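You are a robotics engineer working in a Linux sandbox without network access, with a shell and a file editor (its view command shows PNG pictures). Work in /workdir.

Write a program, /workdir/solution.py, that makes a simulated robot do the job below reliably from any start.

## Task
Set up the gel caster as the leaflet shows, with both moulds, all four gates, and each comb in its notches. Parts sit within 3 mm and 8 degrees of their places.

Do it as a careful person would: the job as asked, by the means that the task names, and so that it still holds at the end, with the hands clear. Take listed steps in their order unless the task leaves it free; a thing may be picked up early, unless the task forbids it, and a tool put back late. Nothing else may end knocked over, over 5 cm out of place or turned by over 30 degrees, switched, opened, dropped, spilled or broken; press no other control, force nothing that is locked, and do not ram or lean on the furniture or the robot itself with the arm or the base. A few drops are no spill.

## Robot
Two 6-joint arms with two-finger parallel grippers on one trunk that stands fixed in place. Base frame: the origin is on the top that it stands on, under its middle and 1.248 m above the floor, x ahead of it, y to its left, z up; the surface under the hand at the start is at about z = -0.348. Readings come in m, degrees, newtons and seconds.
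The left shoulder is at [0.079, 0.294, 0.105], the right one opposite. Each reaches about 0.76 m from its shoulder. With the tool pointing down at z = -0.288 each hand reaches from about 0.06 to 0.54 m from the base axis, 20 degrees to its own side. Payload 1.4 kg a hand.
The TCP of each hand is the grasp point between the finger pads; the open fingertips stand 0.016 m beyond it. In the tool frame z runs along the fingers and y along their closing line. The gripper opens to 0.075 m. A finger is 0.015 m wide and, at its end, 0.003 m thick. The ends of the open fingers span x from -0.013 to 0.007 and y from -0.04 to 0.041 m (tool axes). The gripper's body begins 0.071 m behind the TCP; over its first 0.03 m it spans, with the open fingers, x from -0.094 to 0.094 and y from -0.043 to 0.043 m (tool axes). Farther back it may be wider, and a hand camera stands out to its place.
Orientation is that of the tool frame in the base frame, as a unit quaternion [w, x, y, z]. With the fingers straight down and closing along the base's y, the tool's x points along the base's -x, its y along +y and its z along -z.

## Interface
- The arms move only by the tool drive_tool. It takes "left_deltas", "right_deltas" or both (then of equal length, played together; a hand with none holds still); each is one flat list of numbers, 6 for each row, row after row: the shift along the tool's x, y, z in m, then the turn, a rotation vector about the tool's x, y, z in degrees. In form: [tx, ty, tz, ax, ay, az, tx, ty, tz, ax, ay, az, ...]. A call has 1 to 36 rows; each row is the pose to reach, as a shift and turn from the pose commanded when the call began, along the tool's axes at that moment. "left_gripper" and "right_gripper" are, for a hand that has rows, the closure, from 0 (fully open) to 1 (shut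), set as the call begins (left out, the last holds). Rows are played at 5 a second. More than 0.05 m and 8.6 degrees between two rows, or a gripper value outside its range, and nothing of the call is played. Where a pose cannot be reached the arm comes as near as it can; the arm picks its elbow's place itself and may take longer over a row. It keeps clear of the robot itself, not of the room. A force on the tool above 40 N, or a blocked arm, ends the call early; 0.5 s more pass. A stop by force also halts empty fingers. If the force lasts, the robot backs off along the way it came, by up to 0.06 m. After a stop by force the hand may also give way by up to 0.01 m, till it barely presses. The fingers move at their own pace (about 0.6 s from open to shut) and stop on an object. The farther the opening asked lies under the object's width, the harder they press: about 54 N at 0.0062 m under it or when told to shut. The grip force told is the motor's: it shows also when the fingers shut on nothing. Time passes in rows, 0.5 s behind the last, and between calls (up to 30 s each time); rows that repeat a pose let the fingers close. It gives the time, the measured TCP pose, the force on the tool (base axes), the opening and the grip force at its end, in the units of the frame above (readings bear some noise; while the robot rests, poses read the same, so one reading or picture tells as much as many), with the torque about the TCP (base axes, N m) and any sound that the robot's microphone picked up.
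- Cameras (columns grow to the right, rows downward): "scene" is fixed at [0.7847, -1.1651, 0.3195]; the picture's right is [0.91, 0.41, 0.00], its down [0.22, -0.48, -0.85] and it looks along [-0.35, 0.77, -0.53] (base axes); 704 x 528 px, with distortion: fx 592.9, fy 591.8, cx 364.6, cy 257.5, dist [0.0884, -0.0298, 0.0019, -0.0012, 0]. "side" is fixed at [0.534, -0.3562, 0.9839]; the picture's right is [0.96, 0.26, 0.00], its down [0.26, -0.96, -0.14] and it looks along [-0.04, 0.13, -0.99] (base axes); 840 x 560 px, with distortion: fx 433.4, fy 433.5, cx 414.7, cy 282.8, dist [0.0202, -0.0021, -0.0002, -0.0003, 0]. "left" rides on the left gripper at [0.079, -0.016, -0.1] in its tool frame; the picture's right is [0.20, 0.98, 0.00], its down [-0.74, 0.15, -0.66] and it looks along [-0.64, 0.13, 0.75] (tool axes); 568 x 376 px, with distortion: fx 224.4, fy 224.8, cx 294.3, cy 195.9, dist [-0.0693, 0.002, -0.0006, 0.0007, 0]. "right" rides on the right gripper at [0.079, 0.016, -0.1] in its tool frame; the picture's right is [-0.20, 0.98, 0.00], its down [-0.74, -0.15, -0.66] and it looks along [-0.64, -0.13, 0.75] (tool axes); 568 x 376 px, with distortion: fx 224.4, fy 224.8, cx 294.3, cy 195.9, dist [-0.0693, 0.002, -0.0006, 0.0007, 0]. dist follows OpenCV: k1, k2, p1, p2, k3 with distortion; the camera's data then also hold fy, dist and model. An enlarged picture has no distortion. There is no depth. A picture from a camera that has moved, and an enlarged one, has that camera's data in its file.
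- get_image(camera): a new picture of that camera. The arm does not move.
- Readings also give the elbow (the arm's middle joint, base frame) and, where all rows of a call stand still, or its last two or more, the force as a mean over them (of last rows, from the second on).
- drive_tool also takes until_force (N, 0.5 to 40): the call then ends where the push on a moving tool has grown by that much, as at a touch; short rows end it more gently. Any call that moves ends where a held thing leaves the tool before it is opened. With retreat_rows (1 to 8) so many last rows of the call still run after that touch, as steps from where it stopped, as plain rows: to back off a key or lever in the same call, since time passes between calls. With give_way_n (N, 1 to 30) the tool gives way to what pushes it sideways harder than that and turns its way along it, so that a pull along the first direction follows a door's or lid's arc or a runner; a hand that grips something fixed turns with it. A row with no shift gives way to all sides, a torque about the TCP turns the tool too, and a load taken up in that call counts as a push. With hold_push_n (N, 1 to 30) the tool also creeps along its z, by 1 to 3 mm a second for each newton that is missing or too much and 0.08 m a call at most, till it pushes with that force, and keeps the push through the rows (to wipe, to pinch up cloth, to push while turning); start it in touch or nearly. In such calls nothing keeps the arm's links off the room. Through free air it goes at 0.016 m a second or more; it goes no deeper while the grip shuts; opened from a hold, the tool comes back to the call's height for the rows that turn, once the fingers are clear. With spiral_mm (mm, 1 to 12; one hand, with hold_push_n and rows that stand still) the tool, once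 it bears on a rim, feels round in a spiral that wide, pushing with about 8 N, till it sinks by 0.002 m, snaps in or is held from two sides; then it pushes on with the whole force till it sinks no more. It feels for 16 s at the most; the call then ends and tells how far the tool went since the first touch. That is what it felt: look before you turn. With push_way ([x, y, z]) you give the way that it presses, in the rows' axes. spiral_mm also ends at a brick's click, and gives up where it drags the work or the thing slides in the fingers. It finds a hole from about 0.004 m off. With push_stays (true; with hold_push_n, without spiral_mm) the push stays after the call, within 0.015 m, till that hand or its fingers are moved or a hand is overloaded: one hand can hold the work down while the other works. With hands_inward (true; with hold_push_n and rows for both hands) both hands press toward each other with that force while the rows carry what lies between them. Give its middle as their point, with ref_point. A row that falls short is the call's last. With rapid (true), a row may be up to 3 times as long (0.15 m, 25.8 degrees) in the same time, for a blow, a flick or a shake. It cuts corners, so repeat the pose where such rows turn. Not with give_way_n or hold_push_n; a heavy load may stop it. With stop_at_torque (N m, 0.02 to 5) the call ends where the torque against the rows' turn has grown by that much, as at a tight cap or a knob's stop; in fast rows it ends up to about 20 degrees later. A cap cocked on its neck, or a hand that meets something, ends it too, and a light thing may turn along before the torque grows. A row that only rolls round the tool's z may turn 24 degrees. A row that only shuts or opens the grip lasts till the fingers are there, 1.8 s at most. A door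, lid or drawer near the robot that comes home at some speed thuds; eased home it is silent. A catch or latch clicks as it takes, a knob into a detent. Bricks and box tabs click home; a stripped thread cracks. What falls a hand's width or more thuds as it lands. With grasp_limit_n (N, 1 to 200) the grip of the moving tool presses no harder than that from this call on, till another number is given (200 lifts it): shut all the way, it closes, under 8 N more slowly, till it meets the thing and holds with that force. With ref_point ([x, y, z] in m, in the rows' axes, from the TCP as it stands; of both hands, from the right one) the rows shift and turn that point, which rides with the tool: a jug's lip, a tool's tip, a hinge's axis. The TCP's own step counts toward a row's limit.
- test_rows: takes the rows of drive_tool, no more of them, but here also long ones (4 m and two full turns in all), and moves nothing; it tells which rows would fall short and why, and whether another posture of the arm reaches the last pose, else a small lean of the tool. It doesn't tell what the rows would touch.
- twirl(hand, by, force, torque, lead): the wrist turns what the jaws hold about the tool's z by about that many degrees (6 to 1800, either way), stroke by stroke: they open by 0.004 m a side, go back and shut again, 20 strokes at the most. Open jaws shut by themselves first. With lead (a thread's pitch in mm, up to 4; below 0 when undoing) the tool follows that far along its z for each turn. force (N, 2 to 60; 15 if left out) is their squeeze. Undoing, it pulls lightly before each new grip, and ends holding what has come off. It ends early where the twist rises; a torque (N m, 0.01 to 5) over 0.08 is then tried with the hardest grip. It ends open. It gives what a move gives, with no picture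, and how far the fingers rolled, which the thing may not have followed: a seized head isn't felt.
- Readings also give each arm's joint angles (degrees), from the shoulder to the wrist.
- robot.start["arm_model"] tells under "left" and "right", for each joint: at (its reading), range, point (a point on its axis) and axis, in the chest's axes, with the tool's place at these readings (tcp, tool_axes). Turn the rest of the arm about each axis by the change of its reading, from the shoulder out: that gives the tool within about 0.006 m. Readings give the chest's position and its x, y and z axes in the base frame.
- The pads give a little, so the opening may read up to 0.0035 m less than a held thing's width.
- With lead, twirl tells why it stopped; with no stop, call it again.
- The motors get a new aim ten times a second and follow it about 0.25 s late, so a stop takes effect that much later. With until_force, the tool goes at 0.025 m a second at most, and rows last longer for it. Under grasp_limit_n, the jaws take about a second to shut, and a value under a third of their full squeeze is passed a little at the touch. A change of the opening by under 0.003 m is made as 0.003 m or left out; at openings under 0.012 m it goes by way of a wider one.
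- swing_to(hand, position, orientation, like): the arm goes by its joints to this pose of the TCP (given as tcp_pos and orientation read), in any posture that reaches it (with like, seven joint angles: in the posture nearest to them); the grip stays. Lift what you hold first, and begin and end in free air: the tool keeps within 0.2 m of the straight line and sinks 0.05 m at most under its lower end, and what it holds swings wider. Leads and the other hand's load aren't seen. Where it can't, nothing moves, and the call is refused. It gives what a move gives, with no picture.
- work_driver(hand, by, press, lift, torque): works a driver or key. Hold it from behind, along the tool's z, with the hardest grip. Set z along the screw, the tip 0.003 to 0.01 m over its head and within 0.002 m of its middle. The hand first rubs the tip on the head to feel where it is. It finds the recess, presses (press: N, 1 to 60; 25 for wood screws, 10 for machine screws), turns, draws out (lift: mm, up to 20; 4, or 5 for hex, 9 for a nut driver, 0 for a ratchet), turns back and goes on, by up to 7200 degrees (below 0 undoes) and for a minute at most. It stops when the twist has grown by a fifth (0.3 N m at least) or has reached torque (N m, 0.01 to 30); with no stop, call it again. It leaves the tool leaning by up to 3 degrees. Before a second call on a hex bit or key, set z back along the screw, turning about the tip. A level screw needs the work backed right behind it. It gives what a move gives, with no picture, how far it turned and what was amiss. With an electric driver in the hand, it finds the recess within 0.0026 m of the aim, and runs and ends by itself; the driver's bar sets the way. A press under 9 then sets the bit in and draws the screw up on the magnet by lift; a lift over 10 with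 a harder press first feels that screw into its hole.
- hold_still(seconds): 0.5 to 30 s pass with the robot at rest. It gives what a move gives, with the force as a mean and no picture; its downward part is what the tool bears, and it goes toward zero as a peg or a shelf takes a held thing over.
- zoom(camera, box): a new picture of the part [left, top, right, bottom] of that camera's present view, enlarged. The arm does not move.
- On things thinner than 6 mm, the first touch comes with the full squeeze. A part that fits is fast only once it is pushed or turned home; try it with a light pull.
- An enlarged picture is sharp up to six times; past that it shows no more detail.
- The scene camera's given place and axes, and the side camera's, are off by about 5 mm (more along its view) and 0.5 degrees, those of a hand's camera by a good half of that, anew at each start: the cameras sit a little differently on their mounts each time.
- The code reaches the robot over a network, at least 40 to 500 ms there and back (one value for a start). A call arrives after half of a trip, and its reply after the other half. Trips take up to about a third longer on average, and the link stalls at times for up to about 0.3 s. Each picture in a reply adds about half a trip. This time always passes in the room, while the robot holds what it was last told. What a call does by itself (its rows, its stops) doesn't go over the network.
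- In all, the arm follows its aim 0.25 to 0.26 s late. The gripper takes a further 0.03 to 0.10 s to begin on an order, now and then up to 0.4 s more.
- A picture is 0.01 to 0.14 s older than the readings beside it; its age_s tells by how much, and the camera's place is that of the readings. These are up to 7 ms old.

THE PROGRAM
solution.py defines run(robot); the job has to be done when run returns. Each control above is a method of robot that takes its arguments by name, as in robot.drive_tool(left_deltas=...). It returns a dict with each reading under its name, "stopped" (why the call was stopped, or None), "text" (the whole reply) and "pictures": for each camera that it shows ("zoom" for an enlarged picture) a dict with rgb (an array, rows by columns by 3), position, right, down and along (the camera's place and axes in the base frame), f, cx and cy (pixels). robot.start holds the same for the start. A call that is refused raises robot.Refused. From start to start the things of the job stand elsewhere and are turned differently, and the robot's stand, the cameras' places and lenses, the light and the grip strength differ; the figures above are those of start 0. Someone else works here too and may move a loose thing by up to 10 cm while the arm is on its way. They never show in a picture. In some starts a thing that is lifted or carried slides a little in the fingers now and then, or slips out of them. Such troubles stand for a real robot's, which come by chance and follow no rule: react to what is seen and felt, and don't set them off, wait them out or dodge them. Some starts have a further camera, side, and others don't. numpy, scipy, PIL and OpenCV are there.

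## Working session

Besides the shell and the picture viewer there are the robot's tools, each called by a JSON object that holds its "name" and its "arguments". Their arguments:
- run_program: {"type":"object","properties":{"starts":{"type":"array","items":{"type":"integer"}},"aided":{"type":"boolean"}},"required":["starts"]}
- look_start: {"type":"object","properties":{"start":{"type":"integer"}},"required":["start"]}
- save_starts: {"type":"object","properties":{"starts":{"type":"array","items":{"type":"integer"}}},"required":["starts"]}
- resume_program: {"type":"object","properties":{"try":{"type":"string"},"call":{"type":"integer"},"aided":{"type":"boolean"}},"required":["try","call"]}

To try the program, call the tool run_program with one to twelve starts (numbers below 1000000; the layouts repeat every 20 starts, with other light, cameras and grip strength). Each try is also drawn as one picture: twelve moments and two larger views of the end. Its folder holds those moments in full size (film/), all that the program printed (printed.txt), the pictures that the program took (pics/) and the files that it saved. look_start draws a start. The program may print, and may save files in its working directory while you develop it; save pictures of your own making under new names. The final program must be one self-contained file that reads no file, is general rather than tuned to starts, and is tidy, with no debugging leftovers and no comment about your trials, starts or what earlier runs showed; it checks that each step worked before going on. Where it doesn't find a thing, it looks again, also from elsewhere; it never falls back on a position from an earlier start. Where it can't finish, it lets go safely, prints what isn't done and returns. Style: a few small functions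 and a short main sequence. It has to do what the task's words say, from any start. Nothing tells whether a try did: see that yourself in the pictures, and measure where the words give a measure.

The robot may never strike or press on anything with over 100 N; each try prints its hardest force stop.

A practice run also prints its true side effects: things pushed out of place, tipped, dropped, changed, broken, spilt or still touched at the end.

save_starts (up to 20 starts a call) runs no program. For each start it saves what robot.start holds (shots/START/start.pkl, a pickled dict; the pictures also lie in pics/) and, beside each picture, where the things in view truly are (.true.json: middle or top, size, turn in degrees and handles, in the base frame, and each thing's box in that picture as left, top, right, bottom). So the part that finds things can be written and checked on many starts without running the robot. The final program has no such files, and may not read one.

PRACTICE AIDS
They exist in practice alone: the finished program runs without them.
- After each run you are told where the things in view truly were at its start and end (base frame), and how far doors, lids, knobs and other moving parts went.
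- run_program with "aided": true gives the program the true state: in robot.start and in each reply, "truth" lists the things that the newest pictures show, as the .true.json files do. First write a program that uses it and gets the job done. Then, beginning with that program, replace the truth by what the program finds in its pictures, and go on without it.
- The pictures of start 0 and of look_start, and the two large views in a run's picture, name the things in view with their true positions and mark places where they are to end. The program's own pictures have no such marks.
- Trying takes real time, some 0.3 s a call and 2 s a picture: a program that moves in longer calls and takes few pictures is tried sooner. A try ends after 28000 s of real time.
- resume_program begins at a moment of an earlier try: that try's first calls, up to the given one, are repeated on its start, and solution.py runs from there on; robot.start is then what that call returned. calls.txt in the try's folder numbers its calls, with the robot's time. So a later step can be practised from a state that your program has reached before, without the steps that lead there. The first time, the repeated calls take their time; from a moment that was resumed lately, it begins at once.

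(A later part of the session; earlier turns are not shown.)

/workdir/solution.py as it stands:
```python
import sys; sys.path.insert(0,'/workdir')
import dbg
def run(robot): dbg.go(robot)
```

View /workdir/v/a.png

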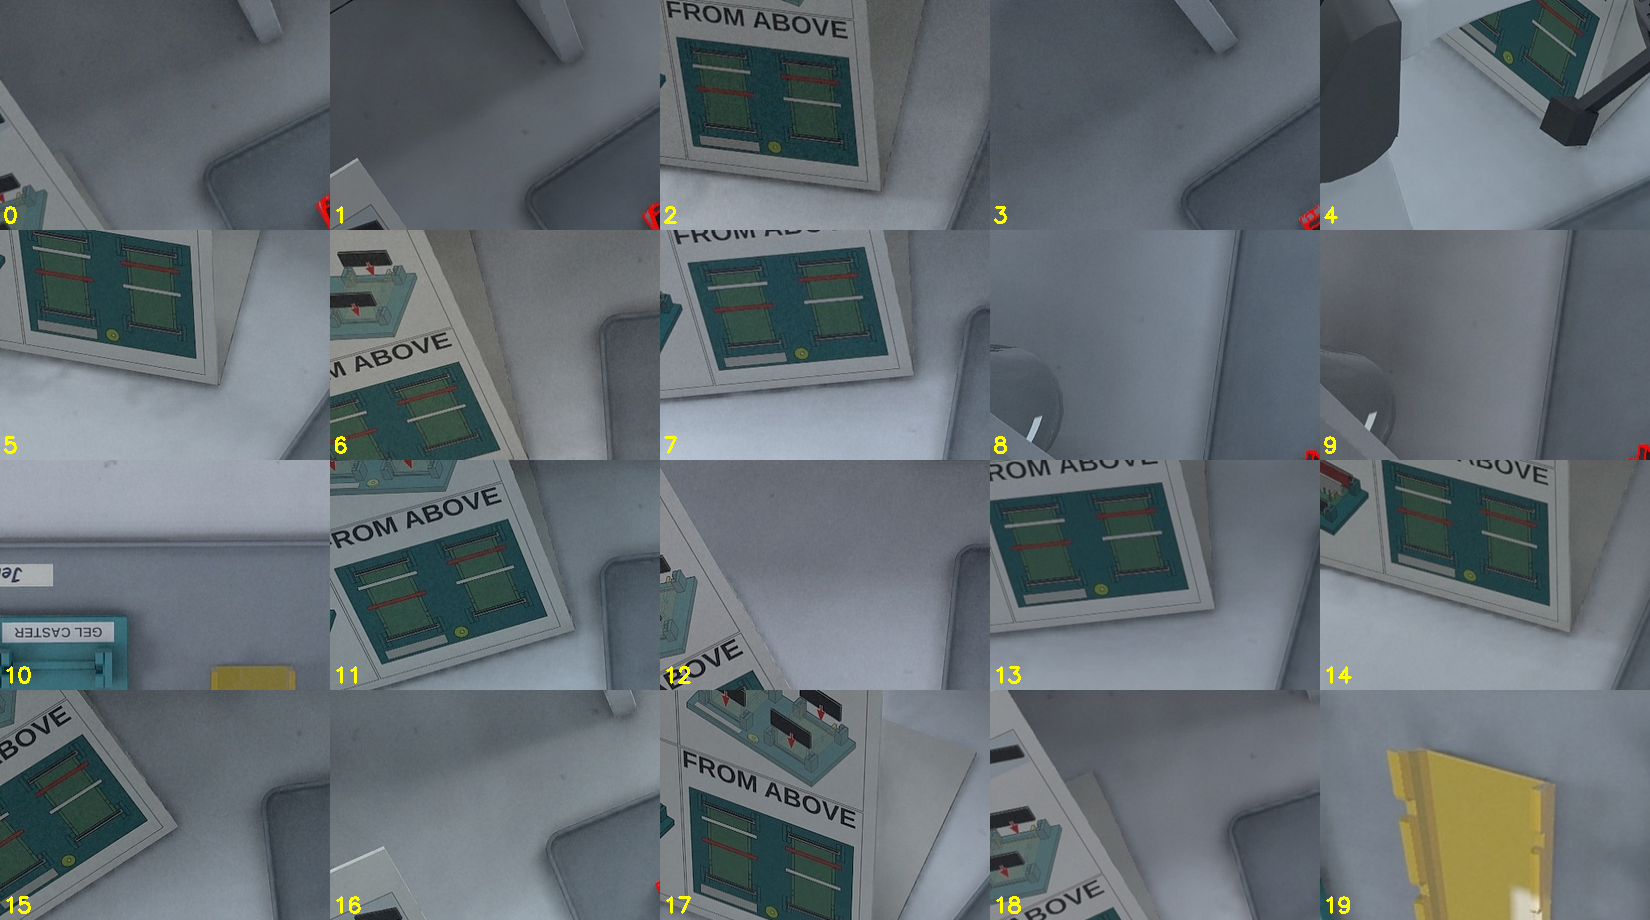

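```bash
cd /workdir && ls && wc -l main.py && sed -n 1,330p main.py
```

```text
__pycache__
cad.py
cal.py
core.py
dbg.py
dev.py
e1.py
e2.py
e3.py
e4.py
e40.py
e41.py
e42.py
e43.py
e5.py
e6.py
ed.py
exp_hop.py
inj.py
main.py
main_v1.py
main_v2.py
main_v3.py
main_v4.py
main_v5.py
main_v6.py
main_v7.py
mont.py
pics
runs
shots
sol_dev.py
solution.py
start0
t1.py
t10.py
t11.py
t12.py
t13.py
t14.py
t15.py
t16.py
t17.py
t18.py
t19.py
t2.py
t20.py
t21.py
t22.py
t23.py
t24.py
t25.py
t26.py
t27.py
t28.py
t29.py
t3.py
t30.py
t31.py
t32.py
t33.py
t34.py
t4.py
t5.py
t6.py
t7.py
t8.py
t9.py
v
998 main.py
"""Set up the gel caster: two moulds, four gates, four combs."""
import itertools
from collections import namedtuple
from contextlib import suppress

import cv2
import numpy as np
from numpy.linalg import inv, norm
from scipy.ndimage import maximum_filter
from scipy.optimize import linear_sum_assignment
from scipy.spatial import ConvexHull
from scipy.spatial.transform import Rotation

MM, DEG = 0.001, np.pi / 180
UNITS = np.array([MM] * 3 + [DEG] * 3)
MATCH, GOOD, CLEAR = 0.58, 0.65, 0.68  # shares of a shape's edges in a picture: enough, good, beyond doubt
RED = 1.35  # red over green, above which a comb is a fine one


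class Trouble(Exception):
    """A step did not work."""


class Dropped(Trouble):
    """A part left the fingers."""


class Lost(Trouble):
    """A thing is not where it was."""


# ---------------------------------------------------------------- poses

def pose(xyz=(0, 0, 0), turn=(0, 0, 0)):
    T = np.eye(4)
    T[:3, :3] = Rotation.from_rotvec(turn).as_matrix()
    T[:3, 3] = xyz
    return T


def at(x=0, y=0, z=0, rx=0, ry=0, rz=0):
    """A pose from millimetres and degrees."""
    return pose(*np.split(UNITS * (x, y, z, rx, ry, rz), 2))


def twist(T):
    return np.r_[T[:3, 3], Rotation.from_matrix(T[:3, :3]).as_rotvec()]


def gap(a, b):
    """Pose b as seen from pose a, in millimetres and degrees."""
    return twist(inv(a) @ b) / UNITS


def apply(T, points):
    return points @ T[:3, :3].T + T[:3, 3]


def raised(T, height):
    return at(z=height) @ T


def shift(things, motion):
    for thing in things:
        thing.pose = motion @ thing.pose


# ---------------------------------------------------------------- shapes (mm)

class Shape:
    """A union of convex solids, with points sampled along its edges."""

    def __init__(self, solids, step=2.0, rounding=0.0):
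        self.rounding = rounding * MM
        solids = [np.array(s, float) * MM for s in solids]
        hulls = [np.unique(ConvexHull(s).equations.round(7) + 0.0, axis=0) for s in solids]
        self.corners = np.vstack(solids)
        self.planes = np.tile([0, 0, 0, -1.0], (len(hulls), max(map(len, hulls)), 1))
        samples = []
        for k, (corners, planes) in enumerate(zip(solids, hulls)):
            self.planes[k, :len(planes)] = planes
            on = abs(corners @ planes[:, :3].T + planes[:, 3]) < 1e-6
            for i, j in itertools.combinations(range(len(corners)), 2):
                faces, span = planes[on[i] & on[j], :3], corners[j] - corners[i]
                count = round(norm(span) / (step * MM))
                if len(faces) == 2:
                    samples += [[corners[i] + span * (n + 0.5) / count, span / norm(span), *faces]
                                for n in range(count)]
        samples = np.array(samples)
        outward = np.linalg.pinv(samples[:, 2:]) * 0.05 * MM
        filled = sum(self.contains(samples[:, 0] + outward @ side) * 1
                     for side in ((1, 1), (1, -1), (-1, 1)))
        self.edges = samples[filled % 2 == 0]

    def contains(self, points):
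        return (self.planes[..., :3] @ points.T + self.planes[..., 3:] < 0).all(1).any(0)

    def outline(self, eye):
        """The edge points, moved out to where the rounded edges are seen from the eye."""
        points, normals = self.edges[:, 0], self.edges[:, 2:]
        facing = (normals * (eye - points)[:, None]).sum(2)
        mix = np.where(facing.prod(1, keepdims=True) < 0, abs(facing[:, ::-1]), 1)
        outward = (normals * mix[..., None]).sum(1)
        return points + self.rounding * outward / norm(outward, axis=1, keepdims=True)

    def hides(self, points, eye):
        """Which points this shape covers as seen from the eye."""
        start = self.planes[..., :3] @ points.T + self.planes[..., 3:] + 0.02 * MM
        end = (self.planes[..., :3] @ eye + self.planes[..., 3])[..., None]
        with np.errstate(divide="ignore", invalid="ignore"):
            t = start / (start - end)
        enter = np.where(start > 0, np.where(end < 0, t, 2), 0).max(1)
        leave = np.where((start <= 0) & (end > 0), t, 1).min(1)
        return (enter < leave).any(0)


def box(xs, ys, zs):
    return list(itertools.product(xs, ys, zs))


def both(value):
    return -value, value


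def notched_wall(xs, length, notches, foot, top):
    """A wall along y with 8 mm deep notches, their mouths chamfered."""
    solids = [box(xs, both(length), (foot, top - 8))]
    ends = [-length, *(y + s for y in notches for s in both(2.85)), length]
    for y0, y1 in zip(ends[::2], ends[1::2]):
        tooth = box(xs, (y0, y1), (top - 8,))
        for y, inward in ((y0, 1.5), (y1, -1.5)):
            free = abs(y) == length
            tooth += box(xs, (y,), (top,)) if free else (
                box(xs, (y,), (top - 1.5,)) + box(xs, (y + inward,), (top,)))
        solids.append(tooth)
    return solids


def caster_shape():
    solids = [box(both(107.15), (-87.45, 69.35), (3.4, 13.75))]
    for bay, end in itertools.product(both(BAY), both(1)):
        solids.append(box((bay - 30, bay + 30), (end * 50.4, end * 56.3), (13, 16.7)))
        for side in both(1):
            post = [box((34.8, 41), (41.5, 65.5), (13,)) + box((34.8,), (41.5, 65.5), (36.5,))
                    + box((36.3, 41), (41.5, 65.5), (38,))]
            for slot, mouth, far in ((50.7, 49.2, 41.5), (56.3, 57.8, 65.5)):
                post.append(box((29.6, 34.8), (slot, far), (13,)) + box((29.6, 34.8), (slot,), (36.5,))
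                            + box((29.6, 34.8), (mouth, far), (38,)))
            solids += [np.array(s) * (side, end, 1) + (bay, 0, 0) for s in post]
    return Shape(solids)


def mould_shape():
    walls = [s for side in both(1) for s in notched_wall((side * 25, side * 29), 50, (-32, 0, 32), 1.2, 30)]
    return Shape([box(both(25), both(50), (1.2, 3.9))] + walls, 1.5)


def rack_shape(top):
    walls = [s for side in both(1) for s in notched_wall((side * 25, side * 30), 80, RACK_SLOTS, 2, top)]
    return Shape([box(both(35.4), both(84.5), (0.4, 2.7))] + walls)


def finger_shape(side):
    levels = [box((6.5, back), (side * inner, side * outer), (z,)) for z, back, inner, outer in
              ((15.5, -5.15, -0.15, 2.88), (-11.3, -29, 0.74, 7.45), (-46.5, -59.4, 2.94, 21.8), (-70, -60, 3, 24))]
    return Shape([a + b for a, b in zip(levels, levels[1:])], 1.0)


BAY, PITCH = 56, 44
RACK_SLOTS = PITCH * np.arange(-1.5, 2)
SHAPES = {
    "caster": caster_shape(),
    "mould": mould_shape(),
    "gate": Shape([box(both(34), both(2.35), (1.6, 32.4)) + box(both(32.4), both(2.35), (0, 34))], 1.0),
    "fine comb": Shape([box(both(36.2), both(1.7), (0.8, 27.2))], 1.0, 0.8),
    "gate rack": rack_shape(20),
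    "comb rack": rack_shape(32),
    "finger+": finger_shape(1),
    "finger-": finger_shape(-1),
}
SHAPES["coarse comb"] = SHAPES["fine comb"]
TINTS = {  # weights of log red, green and blue that make a thing stand out from the tray
    "caster": (-1.8, 1.8, 0),
    "mould": (1, 0, -1),
    "gate": (-0.5, -0.5, -0.5),
    "fine comb": (1.3, -1.3, 0),
    "coarse comb": (0.7, 0.7, 0.7),
}


class Thing:
    def __init__(self, kind, T):
        self.kind, self.shape, self.pose = kind, SHAPES[kind], T
        self.height = (self.shape.corners[:, 2].max() + self.shape.rounding) / MM
        self.thickness, self.opening = (58, 75) if kind == "mould" else (5, 23)
        self.base, self.handled = self, False

    def moved(self, motion):
        return Thing(self.kind, motion @ self.pose)


# ---------------------------------------------------------------- seeing

class View:
    """An enlarged picture, and the pose of its camera."""

    def __init__(self, picture):
        self.rgb, self.f = picture["rgb"], picture["f"]
        self.centre = np.array([picture["cx"], picture["cy"]])
        self.size = np.array(self.rgb.shape[1::-1])
        axes = np.array([picture[k] for k in ("right", "down", "along")]).T
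        self.pose = pose(picture["position"], Rotation.from_matrix(axes).as_rotvec())
        self.tone = cv2.GaussianBlur(10 * np.sqrt(self.rgb.astype(np.float32) + 4), (0, 0), 0.8)

    def project(self, points):
        local = apply(inv(self.pose), points)
        return self.f * local[..., :2] / np.maximum(local[..., 2:], 1e-3) + self.centre

    def shows(self, points, cover):
        """Indices of the points that lie in the picture and are not covered."""
        pixels = self.project(points)
        keep = np.flatnonzero(((pixels > 3) & (pixels < self.size - 4)).all(1))
        for thing in cover:
            back = inv(thing.pose)
            keep = keep[~thing.shape.hides(apply(back, points[keep]), apply(back, self.pose[:3, 3]))]
        return keep

    def edges(self, things, cover=()):
        """The things' visible edge points and their directions, in the room."""
        points = np.vstack([apply(t.pose, t.shape.outline((inv(t.pose) @ self.pose)[:3, 3])) for t in things])
        ways = np.vstack([t.shape.edges[:, 1] @ t.pose[:3, :3].T for t in things])
        keep = self.shows(points, [*things, *cover])
        return points[keep], ways[keep]

    def trace(self, points, ways):
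        """Where edge points fall in the picture, and the unit normals of their edges."""
        pixels = self.project(points)
        along = self.project(points + 1e-4 * ways) - pixels
        along /= norm(along, axis=1, keepdims=True) + 1e-12
        return pixels, along[:, ::-1] * (-1, 1)

    def redness(self, comb, cover):
        """How red a comb's bar looks: about 1 for a white one, 2 for a red one."""
        points = apply(comb.pose, np.array(box(range(-32, 33, 4), (0,), (20, 23, 26))) * MM)
        pixels = self.project(points[self.shows(points, cover)])
        if len(pixels) < 5:
            return RED
        red, green, _ = sample(np.float32(self.rgb), pixels[None])[0].T + 8
        return np.percentile(red / green, 70)

    def edge_maps(self):
        """How much each pixel stands out as an edge, for eight directions."""
        smooth = cv2.GaussianBlur(self.tone, (0, 0), 1.0)
        du, dv = (cv2.Sobel(smooth, -1, *d) / 8 for d in ((1, 0), (0, 1)))
        slopes = [norm(du * np.cos(a) + dv * np.sin(a), axis=2) for a in np.arange(8) * np.pi / 8]
        maps = []
        for k in range(8):
            edge = np.maximum(slopes[k] - 0.7 * slopes[k - 4], 0).astype(np.float32)
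            edge = cv2.GaussianBlur(edge / (edge + 1.5), (0, 0), 2.0)
            maps.append(np.pad((edge - cv2.blur(edge, (31, 31)))[1:-1, 1:-1], 1))
        return np.array(maps)

    def offsets(self, pixels, across, blur):
        """Distance along each normal to the picture's edges nearby, and how sure it is."""
        steps = np.arange(-int(3 * blur) - 4, int(3 * blur) + 5)
        line = pixels[:, None] + steps[:, None] * across[:, None]
        along = (across[:, ::-1] * (-1, 1))[:, None]
        tone = sum(sample(self.tone, line + s * along) for s in range(-2, 3)) / 5
        slope = norm(tone[:, 2:] - tone[:, :-2], axis=2) / 2
        a, b, c = slope[:, :-2], slope[:, 1:-1], slope[:, 2:]
        where = steps[2:-2] + 0.5 * (a - c) / np.minimum(a - 2 * b + c, -1e-6)
        weight = ((b > a) & (b >= c) & (b > 0.9)) * b / (b + 3) * np.exp(-0.5 * (where / blur) ** 2)
        total = weight.sum(1)
        return (weight * where).sum(1) / (total + 1e-9), total / (total + 0.15)


def sample(image, pixels):
    u, v = np.moveaxis(pixels.astype(np.float32), -1, 0)
    return cv2.remap(image, u, v, cv2.INTER_LINEAR, borderMode=cv2.BORDER_REPLICATE)


def fit(view, things, cover, frame, spread, start=np.eye(4)):
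    """The rigid motion that lays the things' edges on the picture's, and the share that match.

    spread tells how far (mm, degrees) they may be off along and about the axes of frame.
    """
    stiff = np.diag((UNITS * spread) ** -2.0)
    motion, score = start, 0.0
    for blur in np.geomspace(4, 1, 4):
        points, ways = view.edges([t.moved(motion) for t in things], cover)
        if len(points) < 20:
            return start, 0.0
        for _ in range(3):
            pixels, across = view.trace(points, ways)
            offset, sure = view.offsets(pixels, across, blur)
            nudges = [frame @ pose(*np.split(e, 2)) @ inv(frame) for e in 1e-6 * np.eye(6)]
            J = np.array([((view.project(apply(n, points)) - pixels) * across).sum(1) for n in nudges]) * 1e6
            weighted = J * sure / (3 * blur ** 2)
            pull = weighted @ offset - stiff @ twist(inv(frame) @ motion @ frame)
            step = frame @ pose(*np.split(np.linalg.solve(weighted @ J.T + stiff, pull), 2)) @ inv(frame)
            motion, points, ways = step @ motion, apply(step, points), ways @ step[:3, :3].T
            score = sure.mean()
    return motion, score


def sweep(view, points, frame, axes, vote, count):
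    """The motions on a grid (mm, degrees, in frame) whose points get the best vote, with that vote."""
    grid = np.stack(np.meshgrid(*axes, indexing="ij"), -1)
    moves, local = (grid * UNITS).reshape(-1, 6), np.float32(apply(inv(frame), points).T)
    eye, votes = inv(view.pose) @ frame, []
    for batch in np.array_split(moves, 1 + len(moves) * len(points) // 300000):
        turns = np.float32(eye[:3, :3] @ Rotation.from_rotvec(batch[:, 3:]).as_matrix())
        x, y, z = np.moveaxis(turns @ local + np.float32(apply(eye, batch[:, :3]))[..., None], 1, 0)
        scale = np.float32(view.f) / np.maximum(z, 1e-3)
        votes.append(vote(*(np.clip(w * scale + np.float32(c + 0.5), 0, n - 1).astype(np.int32)
                            for w, c, n in zip((x, y), view.centre, view.size))))
    votes = np.concatenate(votes).reshape(grid.shape[:-1])
    best = votes.max(-1)
    peaks = sorted(map(tuple, np.argwhere(best == maximum_filter(best, 5))), key=lambda n: -best[n])
    return [(frame @ at(*grid[n][votes[n].argmax()]) @ inv(frame), best[n]) for n in peaks[:count]]


def guesses(view, things, cover, frame, reach, count):
    """The motions within reach (mm, degrees, in frame) that best lay the edges on the picture's."""
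    points, ways = (a[::1 + len(a) // 300] for a in view.edges(things, cover))
    if len(points) < 20:
        return []
    pixels, across = view.trace(points, ways)
    axes = []
    for limit, way in zip(reach, np.eye(6)):
```

```bash
cd /workdir && sed -n 330,680p main.py
```

```text
    for limit, way in zip(reach, np.eye(6)):
        pace = norm(view.project(apply(frame @ at(*way) @ inv(frame), points)) - pixels, axis=1).mean()
        half = round(limit * pace / 4)
        axes.append(np.linspace(-limit, limit, 2 * half + 1) if half else [0])
    maps, bins = view.edge_maps(), np.round(np.arctan2(*across.T[::-1]) * 8 / np.pi).astype(int) % 8
    return [motion for motion, _ in sweep(view, points, frame, axes, lambda u, v: maps[bins, v, u].mean(1), count)]


def probes(thing, margin):
    """Round a thing's outline: points inside it, low and high, and outside it, low and high."""
    low, high = thing.shape.corners.min(0), thing.shape.corners.max(0)
    if thing.kind == "caster":
        high[2] = 14 * MM
    middle, half = (low + high) / 2, (high - low) / 2
    ring = [(1, 0), (0.7, 1), (0.7, -1)] if half[1] < 5 * MM else [
        (x, y * side) for side in both(1) for x, y in ((1, 0.25), (1, 0.75), (0.25, 1), (0.75, 1))]
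    ring = np.vstack([ring, -np.array(ring)])
    inward = np.minimum(0.6 * margin, half[:2])
    layers = [np.c_[ring * half[:2] + np.trunc(ring) * out, np.full(len(ring), z * half[2])]
              for out, z in ((-inward, 0), (-inward, 0.6), (0.9 * margin, -1), (0.9 * margin, 1))]
    return apply(thing.pose, middle + np.stack(layers, 1))


def spot(view, things, frame, reach, turns, count):
    """The motions within reach (mm, in frame) that put the things on patches of their colour, with their vote."""
    things, step = [t for t in things if t.kind in TINTS], 16 if reach[2] else 8
    blur = max(0.6, 2 * MM * view.f / norm(frame[:3, 3] - view.pose[:3, 3]))
    tints = cv2.GaussianBlur(np.log(view.rgb + np.float32(8)), (0, 0), blur) @ np.float32([TINTS[t.kind] for t in things]).T
    points = [probes(t, step * MM) for t in things]
    layer = np.repeat(np.arange(len(things)), [4 * len(p) for p in points])

    def contrast(u, v):
        a, b, c, d = np.moveaxis(tints[v, u, layer].reshape(len(u), -1, 4), 2, 0)
        return np.clip(np.minimum(a, b) - np.minimum(c, d), -1, 1).mean(1)

    axes = [np.arange(-limit, limit + 1, step) for limit in reach] + [[0], [0], turns]
    return sweep(view, np.vstack(points).reshape(-1, 3), frame, axes, contrast, count)


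def search(view, things, cover, frame, spread, reach, count=5):
    """Like fit, from where the things are and from the best few guesses. A rack is also tried one slot on."""
    fits = [best_fit(fit(view, things, cover, frame, spread, start)
                     for start in [np.eye(4), *guesses(view, things, cover, frame, reach, count)])]
    if "rack" in things[0].kind and reach[0] > PITCH / 2:
        rack = things[0].pose
        fits += [fit(view, things, cover, frame, spread, fits[0][0] @ rack @ at(y=y) @ inv(rack)) for y in both(PITCH)]
        fits.sort(key=lambda found: (0.5 - found[1]) * len(view.edges([t.moved(found[0]) for t in things], cover)[0]))
    return fits[0]


def best_fit(fits):
    return max(fits, key=lambda found: found[1])


def fit_lean(view, part, cover):
    """Fit one part that stands in notches, where it may lean."""
    return search(view, [part], cover, part.pose @ at(z=3), (1.5, 0.5, 0.5, 3, 0.7, 1), (0, 0, 0, 12, 0, 0), 2)


def fit_aslant(view, part, cover):
    """Fit a part that has fallen, and may lie tipped on top of something."""
    def near(tip):
        middle = tip @ part.pose @ at(z=part.height / 2)
        motion, score = search(view, [part.moved(tip)], cover, middle, [10] * 3 + [8] * 3, (24, 24, 16, 0, 0, 10), 2)
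        return motion @ tip, score

    def around(motion, pitches, rolls):
        middle = motion @ part.pose @ at(z=part.height / 2)
        return best_fit(near(middle @ at(rx=rx, ry=ry) @ inv(middle) @ motion) for rx in pitches for ry in rolls)

    rough, _ = around(at(z=20), range(-24, 25, 12), range(-48, 49, 12))
    return around(rough, (-5, 0, 5), (-6, 0, 6))


def refine(view, things, cover, motion, score):
    """Where the fit of a base is doubtful, let each of its parts lean, and keep that if it matches better."""
    if score > CLEAR:
        return motion, score
    trial = [t.moved(motion) for t in things]
    for part in trial[1:]:
        lean, match = fit_lean(view, part, [*cover, *(t for t in trial if t is not part)])
        if match > MATCH:
            shift([part], lean)
    nudge, better = fit(view, trial, cover, pose(trial[0].pose[:3, 3]), [2] * 3 + [0.7] * 3)
    if better < max(MATCH, score) + 0.03:
        return motion, score
    for thing, tried in zip(things, trial):
        thing.pose = inv(motion) @ tried.pose
    return nudge @ motion, better


class Camera:
    """A fixed camera. Things are given as a base followed by what sits in it."""

    tilt = 0.3  # degrees by which it may lean unnoticed

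    def __init__(self, robot, name):
        self.robot, self.name, self.lens = robot, name, View(robot.start["pictures"][name])
        self.pose, self.eye = self.lens.pose, np.eye(4)

    def cover(self):
        return []

    def picture(self, area):
        corners = np.round(np.tile(self.lens.size, 2) * area).astype(int).tolist()
        view = View(self.robot.zoom(camera=self.name, box=corners)["pictures"]["zoom"])
        view.pose = self.pose @ self.eye
        return view

    def close_up(self, point):
        """A picture round a point, at about 1.4 pixels a millimetre."""
        x, y, z = apply(inv(self.pose @ self.eye), point)
        half = np.clip(self.lens.f * MM / z / 1.4, 1 / 6, 1) / 2
        centre = np.clip((self.lens.f * np.array([x, y]) / z + self.lens.centre) / self.lens.size, half, 1 - half)
        return self.picture(np.r_[centre - half, centre + half])

    def settle(self, view, things, motion, level):
        """Share out a fitted motion: tilt and height are the camera's error, the rest is where the things are."""
        pivot, upright = pose(self.pose[:3, 3]), Rotation.align_vectors([[0, 0, 1]], [motion[:3, 2]])[0]
        error = pivot @ pose(turn=upright.as_rotvec()) @ inv(pivot)
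        if level is not None:
            error = raised(error, level - (error @ motion @ things[0].pose)[2, 3] / MM)
        shift([self, view], error)
        shift(things, error @ motion)
        self.tilt = min(self.tilt, 0.7)

    def sightings(self, things, level):
        """Likely poses of a base in front of the robot, each with its weight; views from above count more."""
        view, middle = self.picture((0, 0, 1, 1)), at(370, 0, -200 if level is None else level)
        shift(things, middle @ inv(things[0].pose))
        found, reach = [], (220, 400, 300) if level is None else (250, 550, 0)
        for motion, vote in spot(view, things, middle, reach, range(0, 360, 10), 5):
            ray = abs(view.pose - motion @ middle)[:3, 3]
            found.append((vote * (ray[2] / norm(ray)) ** 1.5, self, motion @ middle))
        return found

    def confirm(self, things, guess, level):
        """Check a likely pose of a base by its edges, either way round, and take it if they match."""
        view, frame, fits = self.close_up(guess[:3, 3]), pose(guess[:3, 3]), []
        for turn in (0, 180):
            shift(things, guess @ at(rz=turn) @ inv(things[0].pose))
            motion, score = search(view, things, self.cover(), frame, (30, 30, 30, self.tilt, self.tilt, 8),
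                                   (55, 55, 70 if level is None else 0, 0, 0, 10))
            fits.append((motion, score, things[0].pose))
        motion, score, start = best_fit(fits)
        shift(things, start @ inv(things[0].pose))
        motion, score = refine(view, things, self.cover(), motion, score)
        shift(things, motion)
        combs = sorted((t for t in things if t.kind.endswith("comb")), key=lambda t: view.redness(t, self.cover()))
        for comb, kind in zip(combs, sorted(t.kind for t in combs)):
            comb.kind = kind
        if score < MATCH or spot(view, things, frame, (0, 0, 0), [0], 1)[0][1] < 0.35:
            return False
        shift(things, inv(motion))
        self.settle(view, things, motion, level)
        return True

    def confirm_fallen(self, part, guess):
        """Check a likely place of a fallen part, and take its pose if the edges match well."""
        part.pose = guess
        motion, score = fit_aslant(self.close_up(guess[:3, 3]), part, self.cover())
        shift([part], motion)
        return score > GOOD


# ---------------------------------------------------------------- the arms

class Hand(Camera):
    """One arm with its camera. Its pose is the reading, corrected by what the camera last saw."""

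    tilt = 4
    AHEAD = (0.27, 0.08, 0.77, 0.6)  # the part of the camera's view that shows the fingers' work
    SLACK = np.array([0.4, 0.8, 0.8, 1.4, 1.2, 1.2]) * DEG  # the play that friction gives each joint

    def __init__(self, robot, name):
        self.robot, self.name, self.lens, self.reply = robot, name, View(robot.start["pictures"][name]), robot.start
        self.side = 1 if name == "left" else -1
        self.shift, self.turn = np.zeros(3), np.eye(3)
        self.home = self.read
        self.eye = inv(self.home) @ self.lens.pose
        self.held, self.calibrated = None, False
        model = {key: np.array(value) for key, value in robot.start["arm_model"][name].items()}
        real = norm(model["axis"], axis=1) > 0.5
        self.axes = model["axis"][real] / norm(model["axis"][real], axis=1, keepdims=True)
        self.pivots = model["point"][real] + robot.start["chest position"]
        self.zero, self.limits = model["at"][real] * DEG, model["range"][real] * DEG

    @property
    def read(self):
        w, *xyz = self.reply[self.name + "_orientation"]
        return pose(self.reply[self.name + "_tcp_pos"], Rotation.from_quat([*xyz, w]).as_rotvec())

    @property
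    def pose(self):
        T = self.read
        T[:3, :3], T[:3, 3] = self.turn @ T[:3, :3], T[:3, 3] + self.shift
        return T

    @pose.setter
    def pose(self, T):
        self.shift, self.turn = T[:3, 3] - self.read[:3, 3], T[:3, :3] @ self.read[:3, :3].T

    @property
    def width(self):
        return self.reply[self.name + "_grip_width"] / MM

    def as_read(self, T):
        T = T.copy()
        T[:3, :3], T[:3, 3] = self.turn.T @ T[:3, :3], T[:3, 3] - self.shift
        return T

    def forward(self, angles):
        """The tool's pose as it would read at these joint angles, and the Jacobian there."""
        turns = Rotation.from_rotvec(self.axes * (angles - self.zero)[:, None]).as_matrix()
        T, pivots, axes = np.eye(4), [], []
        for pivot, axis, turn in zip(self.pivots, self.axes, turns):
            pivots.append(apply(T, pivot))
            axes.append(T[:3, :3] @ axis)
            T[:3] = T[:3] @ np.r_[np.c_[turn, pivot - turn @ pivot], [[0, 0, 0, 1]]]
        T = T @ self.home
        return T, np.c_[np.cross(axes, T[:3, 3] - pivots), axes].T

    def solve(self, goal):
        """Joint angles for a pose, or None."""
        goal, angles = self.as_read(goal), self.limits.mean(1) * (0, 1, 1, 1, 1, 0) + (0, 0.6, 0, 0.6, 0, 0)
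        for _ in range(25):
            T, J = self.forward(angles)
            miss = np.r_[goal[:3, 3] - T[:3, 3], twist(goal @ inv(T))[3:]]
            if norm(miss) < 1e-4:
                return angles if ((self.limits[:, 0] < angles) & (angles < self.limits[:, 1])).all() else None
            step = np.linalg.solve(J.T @ J + 1e-5 * np.eye(6), J.T @ miss)
            angles = angles + step / max(1, norm(step) / 0.5)
        return None

    def room(self, goal):
        """Degrees left to the nearest joint limit at a pose; a stretched elbow counts as less."""
        angles = self.solve(goal)
        if angles is None:
            return -90
        return min(*(angles - self.limits[:, 0]) / DEG, *(self.limits[:, 1] - angles) / DEG, 0.4 * (angles[2] / DEG - 14))

    def drive(self, path, **options):
        """Play poses as rows, the last one twice."""
        rows = [gap(self.read, T) * (MM, MM, MM, 1, 1, 1) for T in [*path, path[-1]]]
        self.reply = self.robot.drive_tool(**{self.name + "_deltas": np.ravel(rows).tolist()}, **options)
        if self.held and (self.width < self.held.thickness - 3 or "left the tool" in str(self.reply["stopped"])):
            raise Dropped(f"the {self.held.kind} slipped out of the {self.name} hand")

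    def line(self, end, speed):
        """Poses that lead smoothly to an end as it would read, or as far toward it as one call goes."""
        way = gap(self.read, end)
        rows = max(norm(way[:3]) / speed, norm(way[3:]) / 4.5, 1)
        way, count = way * min(1, 28 / rows), min(28, int(rows + 0.99))
        return [self.read @ at(*way * (1 - np.cos(np.pi * n / count)) / 2) for n in range(1, count + 1)]

    def step(self, goal, speed=20):
        """Go straight to a pose, at about so many millimetres a row."""
        self.drive(self.line(self.as_read(goal), speed))

    def ease(self, goal):
        """Come down to a pose with each joint turning one set way, so friction acts alike each time."""
        angles = self.solve(goal)
        if angles is None:
            return self.step(goal, 8)
        down = np.linalg.solve(self.forward(angles)[1], [0, 0, -10 * MM, 0, 0, 0])
        back = np.where(down > -0.3 * DEG, 1, -1) * np.clip(abs(down), self.SLACK, 4 * DEG)
        path = [self.forward(angles - share * back)[0] for share in (1, 0.7, 0.45, 0.25, 0.1, 0)]
        self.drive(self.line(path[0], 15) + path)

    def lower(self, goal):
        """Come down to a pose, or till something is touched."""
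        self.drive(self.line(self.as_read(goal), 4), until_force=12)

    def move(self, goal, speed=20):
        """Step to a pose till the hand is there; a wide turn goes round the way that the joints allow."""
        ends = [self.solve(T) for T in (self.pose, goal)]
        if norm(gap(self.pose, goal)[3:]) > 120 and not any(angles is None for angles in ends):
            halfway = self.forward(np.mean(ends, 0))[0]
            halfway[:3, 3] = (self.read + self.as_read(goal))[:3, 3] / 2
            self.drive(self.line(halfway, speed))
        for _ in range(4):
            self.step(goal, speed)
            miss = gap(self.pose, goal)
            if norm(miss[:3]) < 12 and norm(miss[3:]) < 4:
                return
        raise Trouble(f"the {self.name} hand does not get where it should")

    def open(self, width, force=200):
        self.drive([self.read], **{self.name + "_gripper": 1 - width / 75}, grasp_limit_n=force)

    def fingers(self):
        return [Thing("finger" + sign, self.pose @ at(y=side * self.width / 2))
                for sign, side in (("+", 1), ("-", -1))]

    def load(self):
        """The held part, where it is now."""
        self.held.pose = self.pose @ self.grip
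        return self.held

    def cover(self):
        return self.fingers() + ([self.load()] if self.held else [])

    def calibrate(self):
        """Find the camera's place on the hand from the open fingers, unless that is known."""
        if self.calibrated:
            return
        view = self.picture((0.33, 0.3, 0.71, 0.68))
        motion, score = search(view, self.fingers(), (), self.pose, [3] * 3 + [0.3] * 3, (12, 10, 12, 0, 0, 0), 8)
        if score > MATCH:
            self.eye, self.calibrated = inv(self.pose) @ inv(motion) @ view.pose, score > CLEAR

    def orient(self, view, things, arriving):
        """Place a base with what sits in it and the hand relative to each other; tell how well they match."""
        fits = [] if arriving else [fit(view, things, self.cover(), pose(self.pose[:3, 3]), [2] * 3 + [0.7] * 3)]
        for reach in [(50, 50, z, 0, 0, 8) for z in (6, 24)] if arriving else [(15, 15, 6, 0, 0, 3)]:
            if not fits or fits[-1][1] < CLEAR:
                fits.append(search(view, things, self.cover(), pose(things[0].pose[:3, 3]), [15] * 3 + [4] * 3, reach))
        motion, score = refine(view, things, self.cover(), *best_fit(fits))
        if score > MATCH:
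            self.settle(view, things, motion, things[0].pose[2, 3] / MM)
        return score

    def inspect(self, view, cover):
        """Measure how the held part sits in the fingers: as it was taken, slid down and tipped, or any way."""
        part, cover = Thing(self.held.kind, self.pose @ self.taken), [*cover, *self.fingers()]
        pinch = part.pose @ grasp(part, 0, 0) @ at(z=8)
        firm = fit(view, [part], cover, pinch, (1, 0.3, 1, 0.4, 0.7, 0.4))
        slid = search(view, [part], cover, pinch, (1.2, 0.3, 4, 0.4, 3, 0.4), (0, 0, 12, 0, 18, 0), 3)
        free = search(view, [part], cover, pinch, (3, 0.4, 4, 0.4, 3, 0.4), (8, 0, 12, 0, 18, 0), 3)
        _, _, down, _, tip, _ = gap(pinch, slid[0] @ pinch)
        favour = 0.01 if down > 2.3 or abs(tip) > 4 else -0.03
        loose = [(slid[0], slid[1] + favour), (free[0], free[1] - 0.04)]
        motion, score = best_fit([firm, *(found for found in loose if gap(pinch, found[0] @ pinch)[2] < 15)])
        self.grip = inv(self.pose) @ motion @ part.pose
        return score


# ---------------------------------------------------------------- handling

SEATS = [("mould", at(x, 0, 14)) for x in both(BAY)]
SEATS += [("gate", at(x, y, 17)) for x in both(BAY) for y in both(53.5)]
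SEATS += [("coarse comb", at(-BAY, 32, 36)), ("fine comb", at(-BAY, 0, 36)),
          ("fine comb", at(BAY, 32, 36)), ("coarse comb", at(BAY, 0, 36))]
KIT = [("caster", [], 0), ("gate rack", ["gate"] * 4, 11), ("comb rack", ["coarse comb", "fine comb"] * 2, 23),
       ("mould", [], 0), ("mould", [], 0)]
SEATED = (1.9, 2, 2, 6, 4, 4)  # how far a part may be off its seat (mm, degrees)
Move = namedtuple("Move", "cost hand part grip number seat")


def cost(move):
    return move.cost
```

```bash
cd /workdir && sed -n 680,1000p main.py
```

```text
    return move.cost


def grasp(part, turn, lean):
    """The tool's pose on a part: across a mould's walls, or on a plate's faces."""
    across = 90 if part.kind == "mould" else 0
    return at(z=part.height - 10, rz=across + turn) @ at(ry=180 + lean) @ at(z=-8)


def aim(part, grip, lift=0):
    """Where the tool takes a part. Half of a plate's lean is left out, so that the fingers free it from its notches."""
    lean = 0 if part.kind == "mould" else np.arcsin(part.pose[2, 1]) / DEG
    return part.pose @ at(z=3, rx=-lean / 2) @ at(z=lift - 3) @ grip


class Job:
    def __init__(self, robot):
        self.hands = [Hand(robot, "left"), Hand(robot, "right")]
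        self.cameras = self.hands + [Camera(robot, name) for name in ("side", "scene") if name in robot.start["pictures"]]
        self.caster, self.level, self.things, self.seated = None, None, [], {}

    def group(self, base):
        return [base] + [t for t in self.things if t.base is base and t is not base]

    def lookouts(self):
        """Cameras to search with: all as they stand, then the hands' from other places."""
        yield self.cameras
        for x, hand in itertools.product((280, 340), self.hands):
            other = self.hands[hand is self.hands[0]]
            self.travel(other, at(x, other.side * 220, 130, ry=175))
            self.travel(hand, at(x, hand.side * 40, 130, ry=175))
            yield self.hands

    def find(self, things):
        """Search the robot's reach for a base with what sits in it. Only the hands see well how a fallen one lies."""
        base = things[0]
        others = [t for t in self.things if t is not base and (t.kind == base.kind or t.base is t and not base.handled)]
        for cameras in self.lookouts():
            sightings = [s for camera in (self.hands if base.handled else cameras)
                         for s in camera.sightings(things, self.level)
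                         if all(norm(gap(t.pose, s[2])[:3]) > 50 for t in others)]
            for _, camera, guess in sorted(sightings, key=lambda s: -s[0])[:4]:
                if camera.confirm_fallen(base, guess) if base.handled else camera.confirm(things, guess, self.level):
                    if all(norm(gap(t.pose, base.pose)[:2]) > 40 for t in others):
                        return
        raise Trouble(f"the {base.kind} is nowhere to be seen")

    def survey(self):
        """Find the caster, and on its level the moulds and the two racks."""
        for hand in self.hands:
            hand.calibrate()
        for kind, parts, foot in KIT:
            things = [Thing(kind, at())] + [Thing(part, at(0, y, foot)) for part, y in zip(parts, RACK_SLOTS)]
            for thing in things:
                thing.base = things[0]
            self.find(things)
            self.things += things
            self.caster = self.things[0]
            self.level = self.caster.pose[2, 3] / MM

    def plan(self, part, number):
        """The move of a part to a seat that leaves the joints room with the least lean."""
        kind, seat = SEATS[number]
        moves = [Move(1e3, None, part, None, number, seat)]
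        for hand, turn, flip in itertools.product(self.hands, (0, 180), (0, 180)):
            goal = self.caster.pose @ seat @ at(rz=flip)
            if part.kind != kind or abs(gap(part.pose, goal)[5]) > 120:
                continue
            way = norm(part.pose[:2, 3] - goal[:2, 3]) + norm(part.pose[:2, 3] - hand.pivots[0, :2])
            for lean in range(-5, -35, -5):
                grip = grasp(part, turn, lean)
                room = min(hand.room(raised(T @ grip, lift)) for T in (part.pose, goal) for lift in (-12, 60))
                moves.append(Move(max(0, 14 - room) * 5 - lean + 10 * way, hand, part, grip, number, seat @ at(rz=flip)))
                if room > 14:
                    break
        return min(moves, key=cost)

    def free_seats(self, stage):
        return [n for n, (kind, _) in enumerate(SEATS) if stage in kind and n not in self.seated]

    def choose(self, stage):
        """Share out a stage's parts among its free seats, hardest first; a far seat is filled from a nearer one."""
        parts = [t for t in self.things if t.kind.endswith(stage) and t not in self.seated.values()]
        plans = [[self.plan(part, n) for part in parts] for n in self.free_seats(stage)]
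        pairs = zip(*linear_sum_assignment([[move.cost ** 2 for move in row] for row in plans]))
        moves = sorted((plans[i][j] for i, j in pairs), key=cost)
        best = far = moves[-1]
        strays = [move for move in moves if move.part.handled]
        if strays:
            best = strays[0]
        elif far.cost > 42:
            options = [moves[0]]
            for n, part in self.seated.items():
                relay = self.plan(part, far.number)
                options.append(relay._replace(cost=10 + max(relay.cost, self.plan(far.part, n).cost)))
            best = min(options, key=cost)
        if best.cost > 110:
            raise Trouble(f"no hand reaches a {stage} and its place")
        return best

    def travel(self, hand, goal):
        """Go up, across over all the things, and down to a pose. Long climbs keep well off the robot's stand."""
        floor = -1000 if self.level is None else self.level + (115 if hand.held else 95)
        start, end = (raised(T, max(0, floor - T[2, 3] / MM)) for T in (hand.pose, goal))
        low, high = sorted((start, end), key=lambda T: T[2, 3])
        if norm(gap(hand.pose, start)) > 5:
            hand.move(start, 15)
        if (high - low)[2, 3] > 100 * MM and low[0, 3] < 300 * MM:
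            hand.move(at(320 - low[0, 3] / MM) @ low, 25)
        hand.move(end, 25)
        if norm(gap(end, goal)) > 10:
            hand.step(goal, 15)

    def park(self, hand):
        """Wait high over this hand's end of the kit."""
        if self.caster is None:
            return
        goal = at(320, self.caster.pose[1, 3] / MM + hand.side * 320, max(self.level + 150, 100), ry=180)
        if norm(gap(hand.pose, goal)[:3]) > 60:
            self.travel(hand, goal)

    def look(self, hand, base, arriving=False):
        """Place the hand by a base and what sits in it, and the held part in the hand."""
        view, things = hand.picture(hand.AHEAD), self.group(base)
        if hand.orient(view, things, arriving) < MATCH:
            raise Lost(base)
        if hand.held:
            hand.inspect(view, things)
        return view

    def measure(self, hand, view, part):
        """Fit one part that stands in a base; tell whether it is there."""
        cover = [t for t in self.group(part.base) if t is not part] + hand.fingers()
        near = fit_lean(view, part, cover)
        far = near if near[1] > CLEAR else search(
            view, [part], cover, part.pose @ at(z=10), (4, 4, 8, 4, 8, 4), (8, 8, 14, 0, 20, 0))
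        motion, score = best_fit([near, (far[0], far[1] - 0.04)])
        found = score > (GOOD if "comb" in part.kind else MATCH)
        if found:
            shift([part], motion)
        return found

    def hover(self, hand, part, grip):
        """Bring the open hand right over a part, and make sure of a comb's kind."""
        hand.open(part.opening)
        self.travel(hand, aim(part, grip, 55))
        hand.calibrate()
        view = self.look(hand, part.base, arriving=True)
        if "comb" in part.kind and (view.redness(part, hand.cover()) > RED) != (part.kind == "fine comb"):
            raise Lost(part.base)
        for _ in range(4):
            hand.ease(aim(part, grip, 26))
            self.look(hand, part.base)
            if (abs(gap(aim(part, grip, 26), hand.pose)) < (4, 2.5, 4, 2, 2, 2)).all():
                break

    def straddle(self, hand, part, grip):
        """Lower the open fingers round a part."""
        tolerance = (3, 3 if part.kind == "mould" else 1.5, 2.5, 1.5, 2, 1.5)
        for attempt in range(5):
            if attempt:
                hand.ease(aim(part, grip))
            else:
                hand.step(aim(part, grip), 6)
            if hand.reply["stopped"]:
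                break
            view = self.look(hand, part.base)
            if part.base is not part:
                self.measure(hand, view, part)
            if (abs(gap(aim(part, grip), hand.pose)) / tolerance).max() < max(1, attempt / 2):
                return
        raise Lost(part.base)

    def clings(self, hand, base, before):
        """Whether a base has come up with the part that the hand lifted from a pose."""
        view, things, cover = hand.picture(hand.AHEAD), self.group(base), hand.cover()
        stayed = search(view, things, cover, pose(base.pose[:3, 3]), [4] * 3 + [1] * 3, (8, 8, 0, 0, 0, 0), 2)
        lifted = [t.moved(hand.pose @ inv(before)) for t in things]
        came = search(view, lifted, cover, hand.load().pose, (2, 2, 4, 4, 2, 1), (0, 0, 6, 12, 0, 0), 3)
        return came[1] > stayed[1] + 0.05

    def pick(self, hand, part, grip):
        self.hover(hand, part, grip)
        self.straddle(hand, part, grip)
        base = part.base
        hand.open(0, 20 if part.kind == "mould" else 35)
        if abs(hand.width - part.thickness) > 3:
            hand.open(part.opening)
            raise Lost(base)
        before = hand.pose
        x, _, z, _, ry, _ = gap(part.pose @ grip, before)
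        hand.grip = hand.taken = inv(grip @ at(x, 0, z, 0, ry, 0))
        hand.held, hand.origin = part, (base, part.pose)
        part.base, part.handled = None, True
        self.seated = {n: other for n, other in self.seated.items() if other is not part}
        hand.step(raised(before, 30), 8)
        if base is not part and self.clings(hand, base, before):
            hand.lower(before)
            self.release(hand, *hand.origin)
            raise Lost(base)

    def miss(self, hand, seat, lift=0):
        """From the held part to a height over its seat."""
        return gap(hand.load().pose, raised(self.caster.pose @ seat, lift))

    def insert(self, hand, seat):
        """Line the held part up over its seat and lower it in; tell whether it went home."""
        for _ in range(6):
            hand.ease(raised(self.caster.pose @ seat, 28.5) @ inv(hand.grip))
            self.look(hand, self.caster)
            if (abs(self.miss(hand, seat, 28.5)) < (1, 1, 2.5, 1.5, 2, 1)).all():
                break
        captive = 7 if hand.held.kind == "gate" else 4.5
        for lift in (20.5, 13, 5.5, -2.5):
            grip, share = hand.grip, self.miss(hand, seat, lift) * (0.6, 0.6, 1, 0.5, 0.3, 0.5)
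            hand.step(hand.load().pose @ at(*share) @ inv(grip), 3)
            self.look(hand, self.caster)
            height, tipped = -self.miss(hand, seat)[2], norm(gap(grip, hand.grip)[3:]) > 4
            if height > captive and (height > lift + 4 or tipped):
                return False
        return True

    def place(self, hand, seat):
        """Bring the held part into its seat; after two jams, try a little to either end."""
        self.travel(hand, raised(self.caster.pose @ seat, 50) @ inv(hand.grip))
        self.look(hand, self.caster, arriving=True)
        for aside in (0, 0, 1.5, -1.5, 0, 3, -3):
            if self.insert(hand, seat @ (at(y=aside) if hand.held.kind == "mould" else at(x=aside))):
                return
            hand.step(raised(hand.pose, self.miss(hand, seat, 36)[2]), 6)
            self.look(hand, self.caster)
        raise Trouble(f"the {hand.held.kind} does not go in")

    def release(self, hand, base, where):
        """Open, rise, and find the part that was held: it should stand at a pose in a base."""
        part, hand.held = hand.held, None
        part.base, part.pose = base, where
        hand.open(part.opening)
        hand.step(raised(hand.pose, max(0, 30 + (where @ inv(hand.grip) - hand.pose)[2, 3] / MM)), 8)
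        for again in (False, True):
            if again:
                self.travel(hand, raised(part.pose @ inv(hand.grip), 55))
            view = hand.picture(hand.AHEAD)
            if hand.orient(view, self.group(base), again) > MATCH and self.measure(hand, view, part):
                return
        if part.kind != "mould":
            raise Trouble(f"a {part.kind} has fallen over")
        part.base = part
        raise Lost(part)

    def carry(self, move):
        """Make one move and check it. A part that slips is looked for at the nearer end of its way."""
        _, hand, part, grip, number, seat = move
        try:
            if not hand.held:
                self.park(self.hands[hand is self.hands[0]])
                self.pick(hand, part, grip)
            self.place(hand, seat)
            ends = []
        except Dropped:
            ends = [hand.origin]
        ends.append((self.caster, self.caster.pose @ seat))
        self.release(hand, *min(ends, key=lambda end: norm(gap(end[1], hand.load().pose)[:2])))
        if (abs(gap(self.caster.pose @ seat, part.pose)) < SEATED).all():
            self.seated[number] = part

    def find_again(self, hand, base):
        """Rise over where a base was, and search for it."""
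        x, y, _ = base.pose[:3, 3] / MM
        self.travel(hand, at(np.clip(x, 310, 340), y, min(self.level + 180, 130), ry=175))
        self.find(self.group(base))
        if base.pose[2, 2] < 0.5:
            raise Trouble(f"a {base.kind} lies on its side")

    def fill(self, stage):
        """Put in all the parts of one kind."""
        move = None
        for _ in range(12):
            if not move or not move.hand.held:
                move = self.choose(stage)
            try:
                self.carry(move)
            except Lost as lost:
                self.find_again(move.hand, *lost.args)
            if not self.free_seats(stage):
                return
        raise Trouble(f"the {stage}s keep going astray")

    def put_back(self, hand):
        """Set down what the hand still holds where it came from."""
        if not hand.held:
            return
        (base, where), part = hand.origin, hand.held
        self.travel(hand, raised(where @ inv(hand.grip), 40))
        if base is not part:
            slot = inv(base.pose) @ where
            for lift in (30, 20):
                with suppress(Lost):
                    self.look(hand, base, arriving=lift > 20)
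                where = base.pose @ slot
                hand.ease(raised(where @ inv(hand.grip), lift))
        hand.lower(where @ inv(hand.grip))
        hand.held = None
        hand.open(part.opening)


def run(robot):
    job = Job(robot)
    try:
        job.survey()
        for stage in ("mould", "gate", "comb"):
            job.fill(stage)
    except (Trouble, robot.Refused) as trouble:
        print(f"Stopped: {trouble}.")
    for step, hand in itertools.product((job.put_back, job.park), job.hands):
        with suppress(Trouble, robot.Refused):
            step(hand)
    missing = [SEATS[n][0] for n in job.free_seats("")]
    print("Not in place: " + ", ".join(missing) if missing else "The gel caster is set up.")
```

```bash
cd /workdir && cp main.py main_v8.py && cp main.py solution.py && python3 -c "import solution; print('ok')"
```

```text
ok
```

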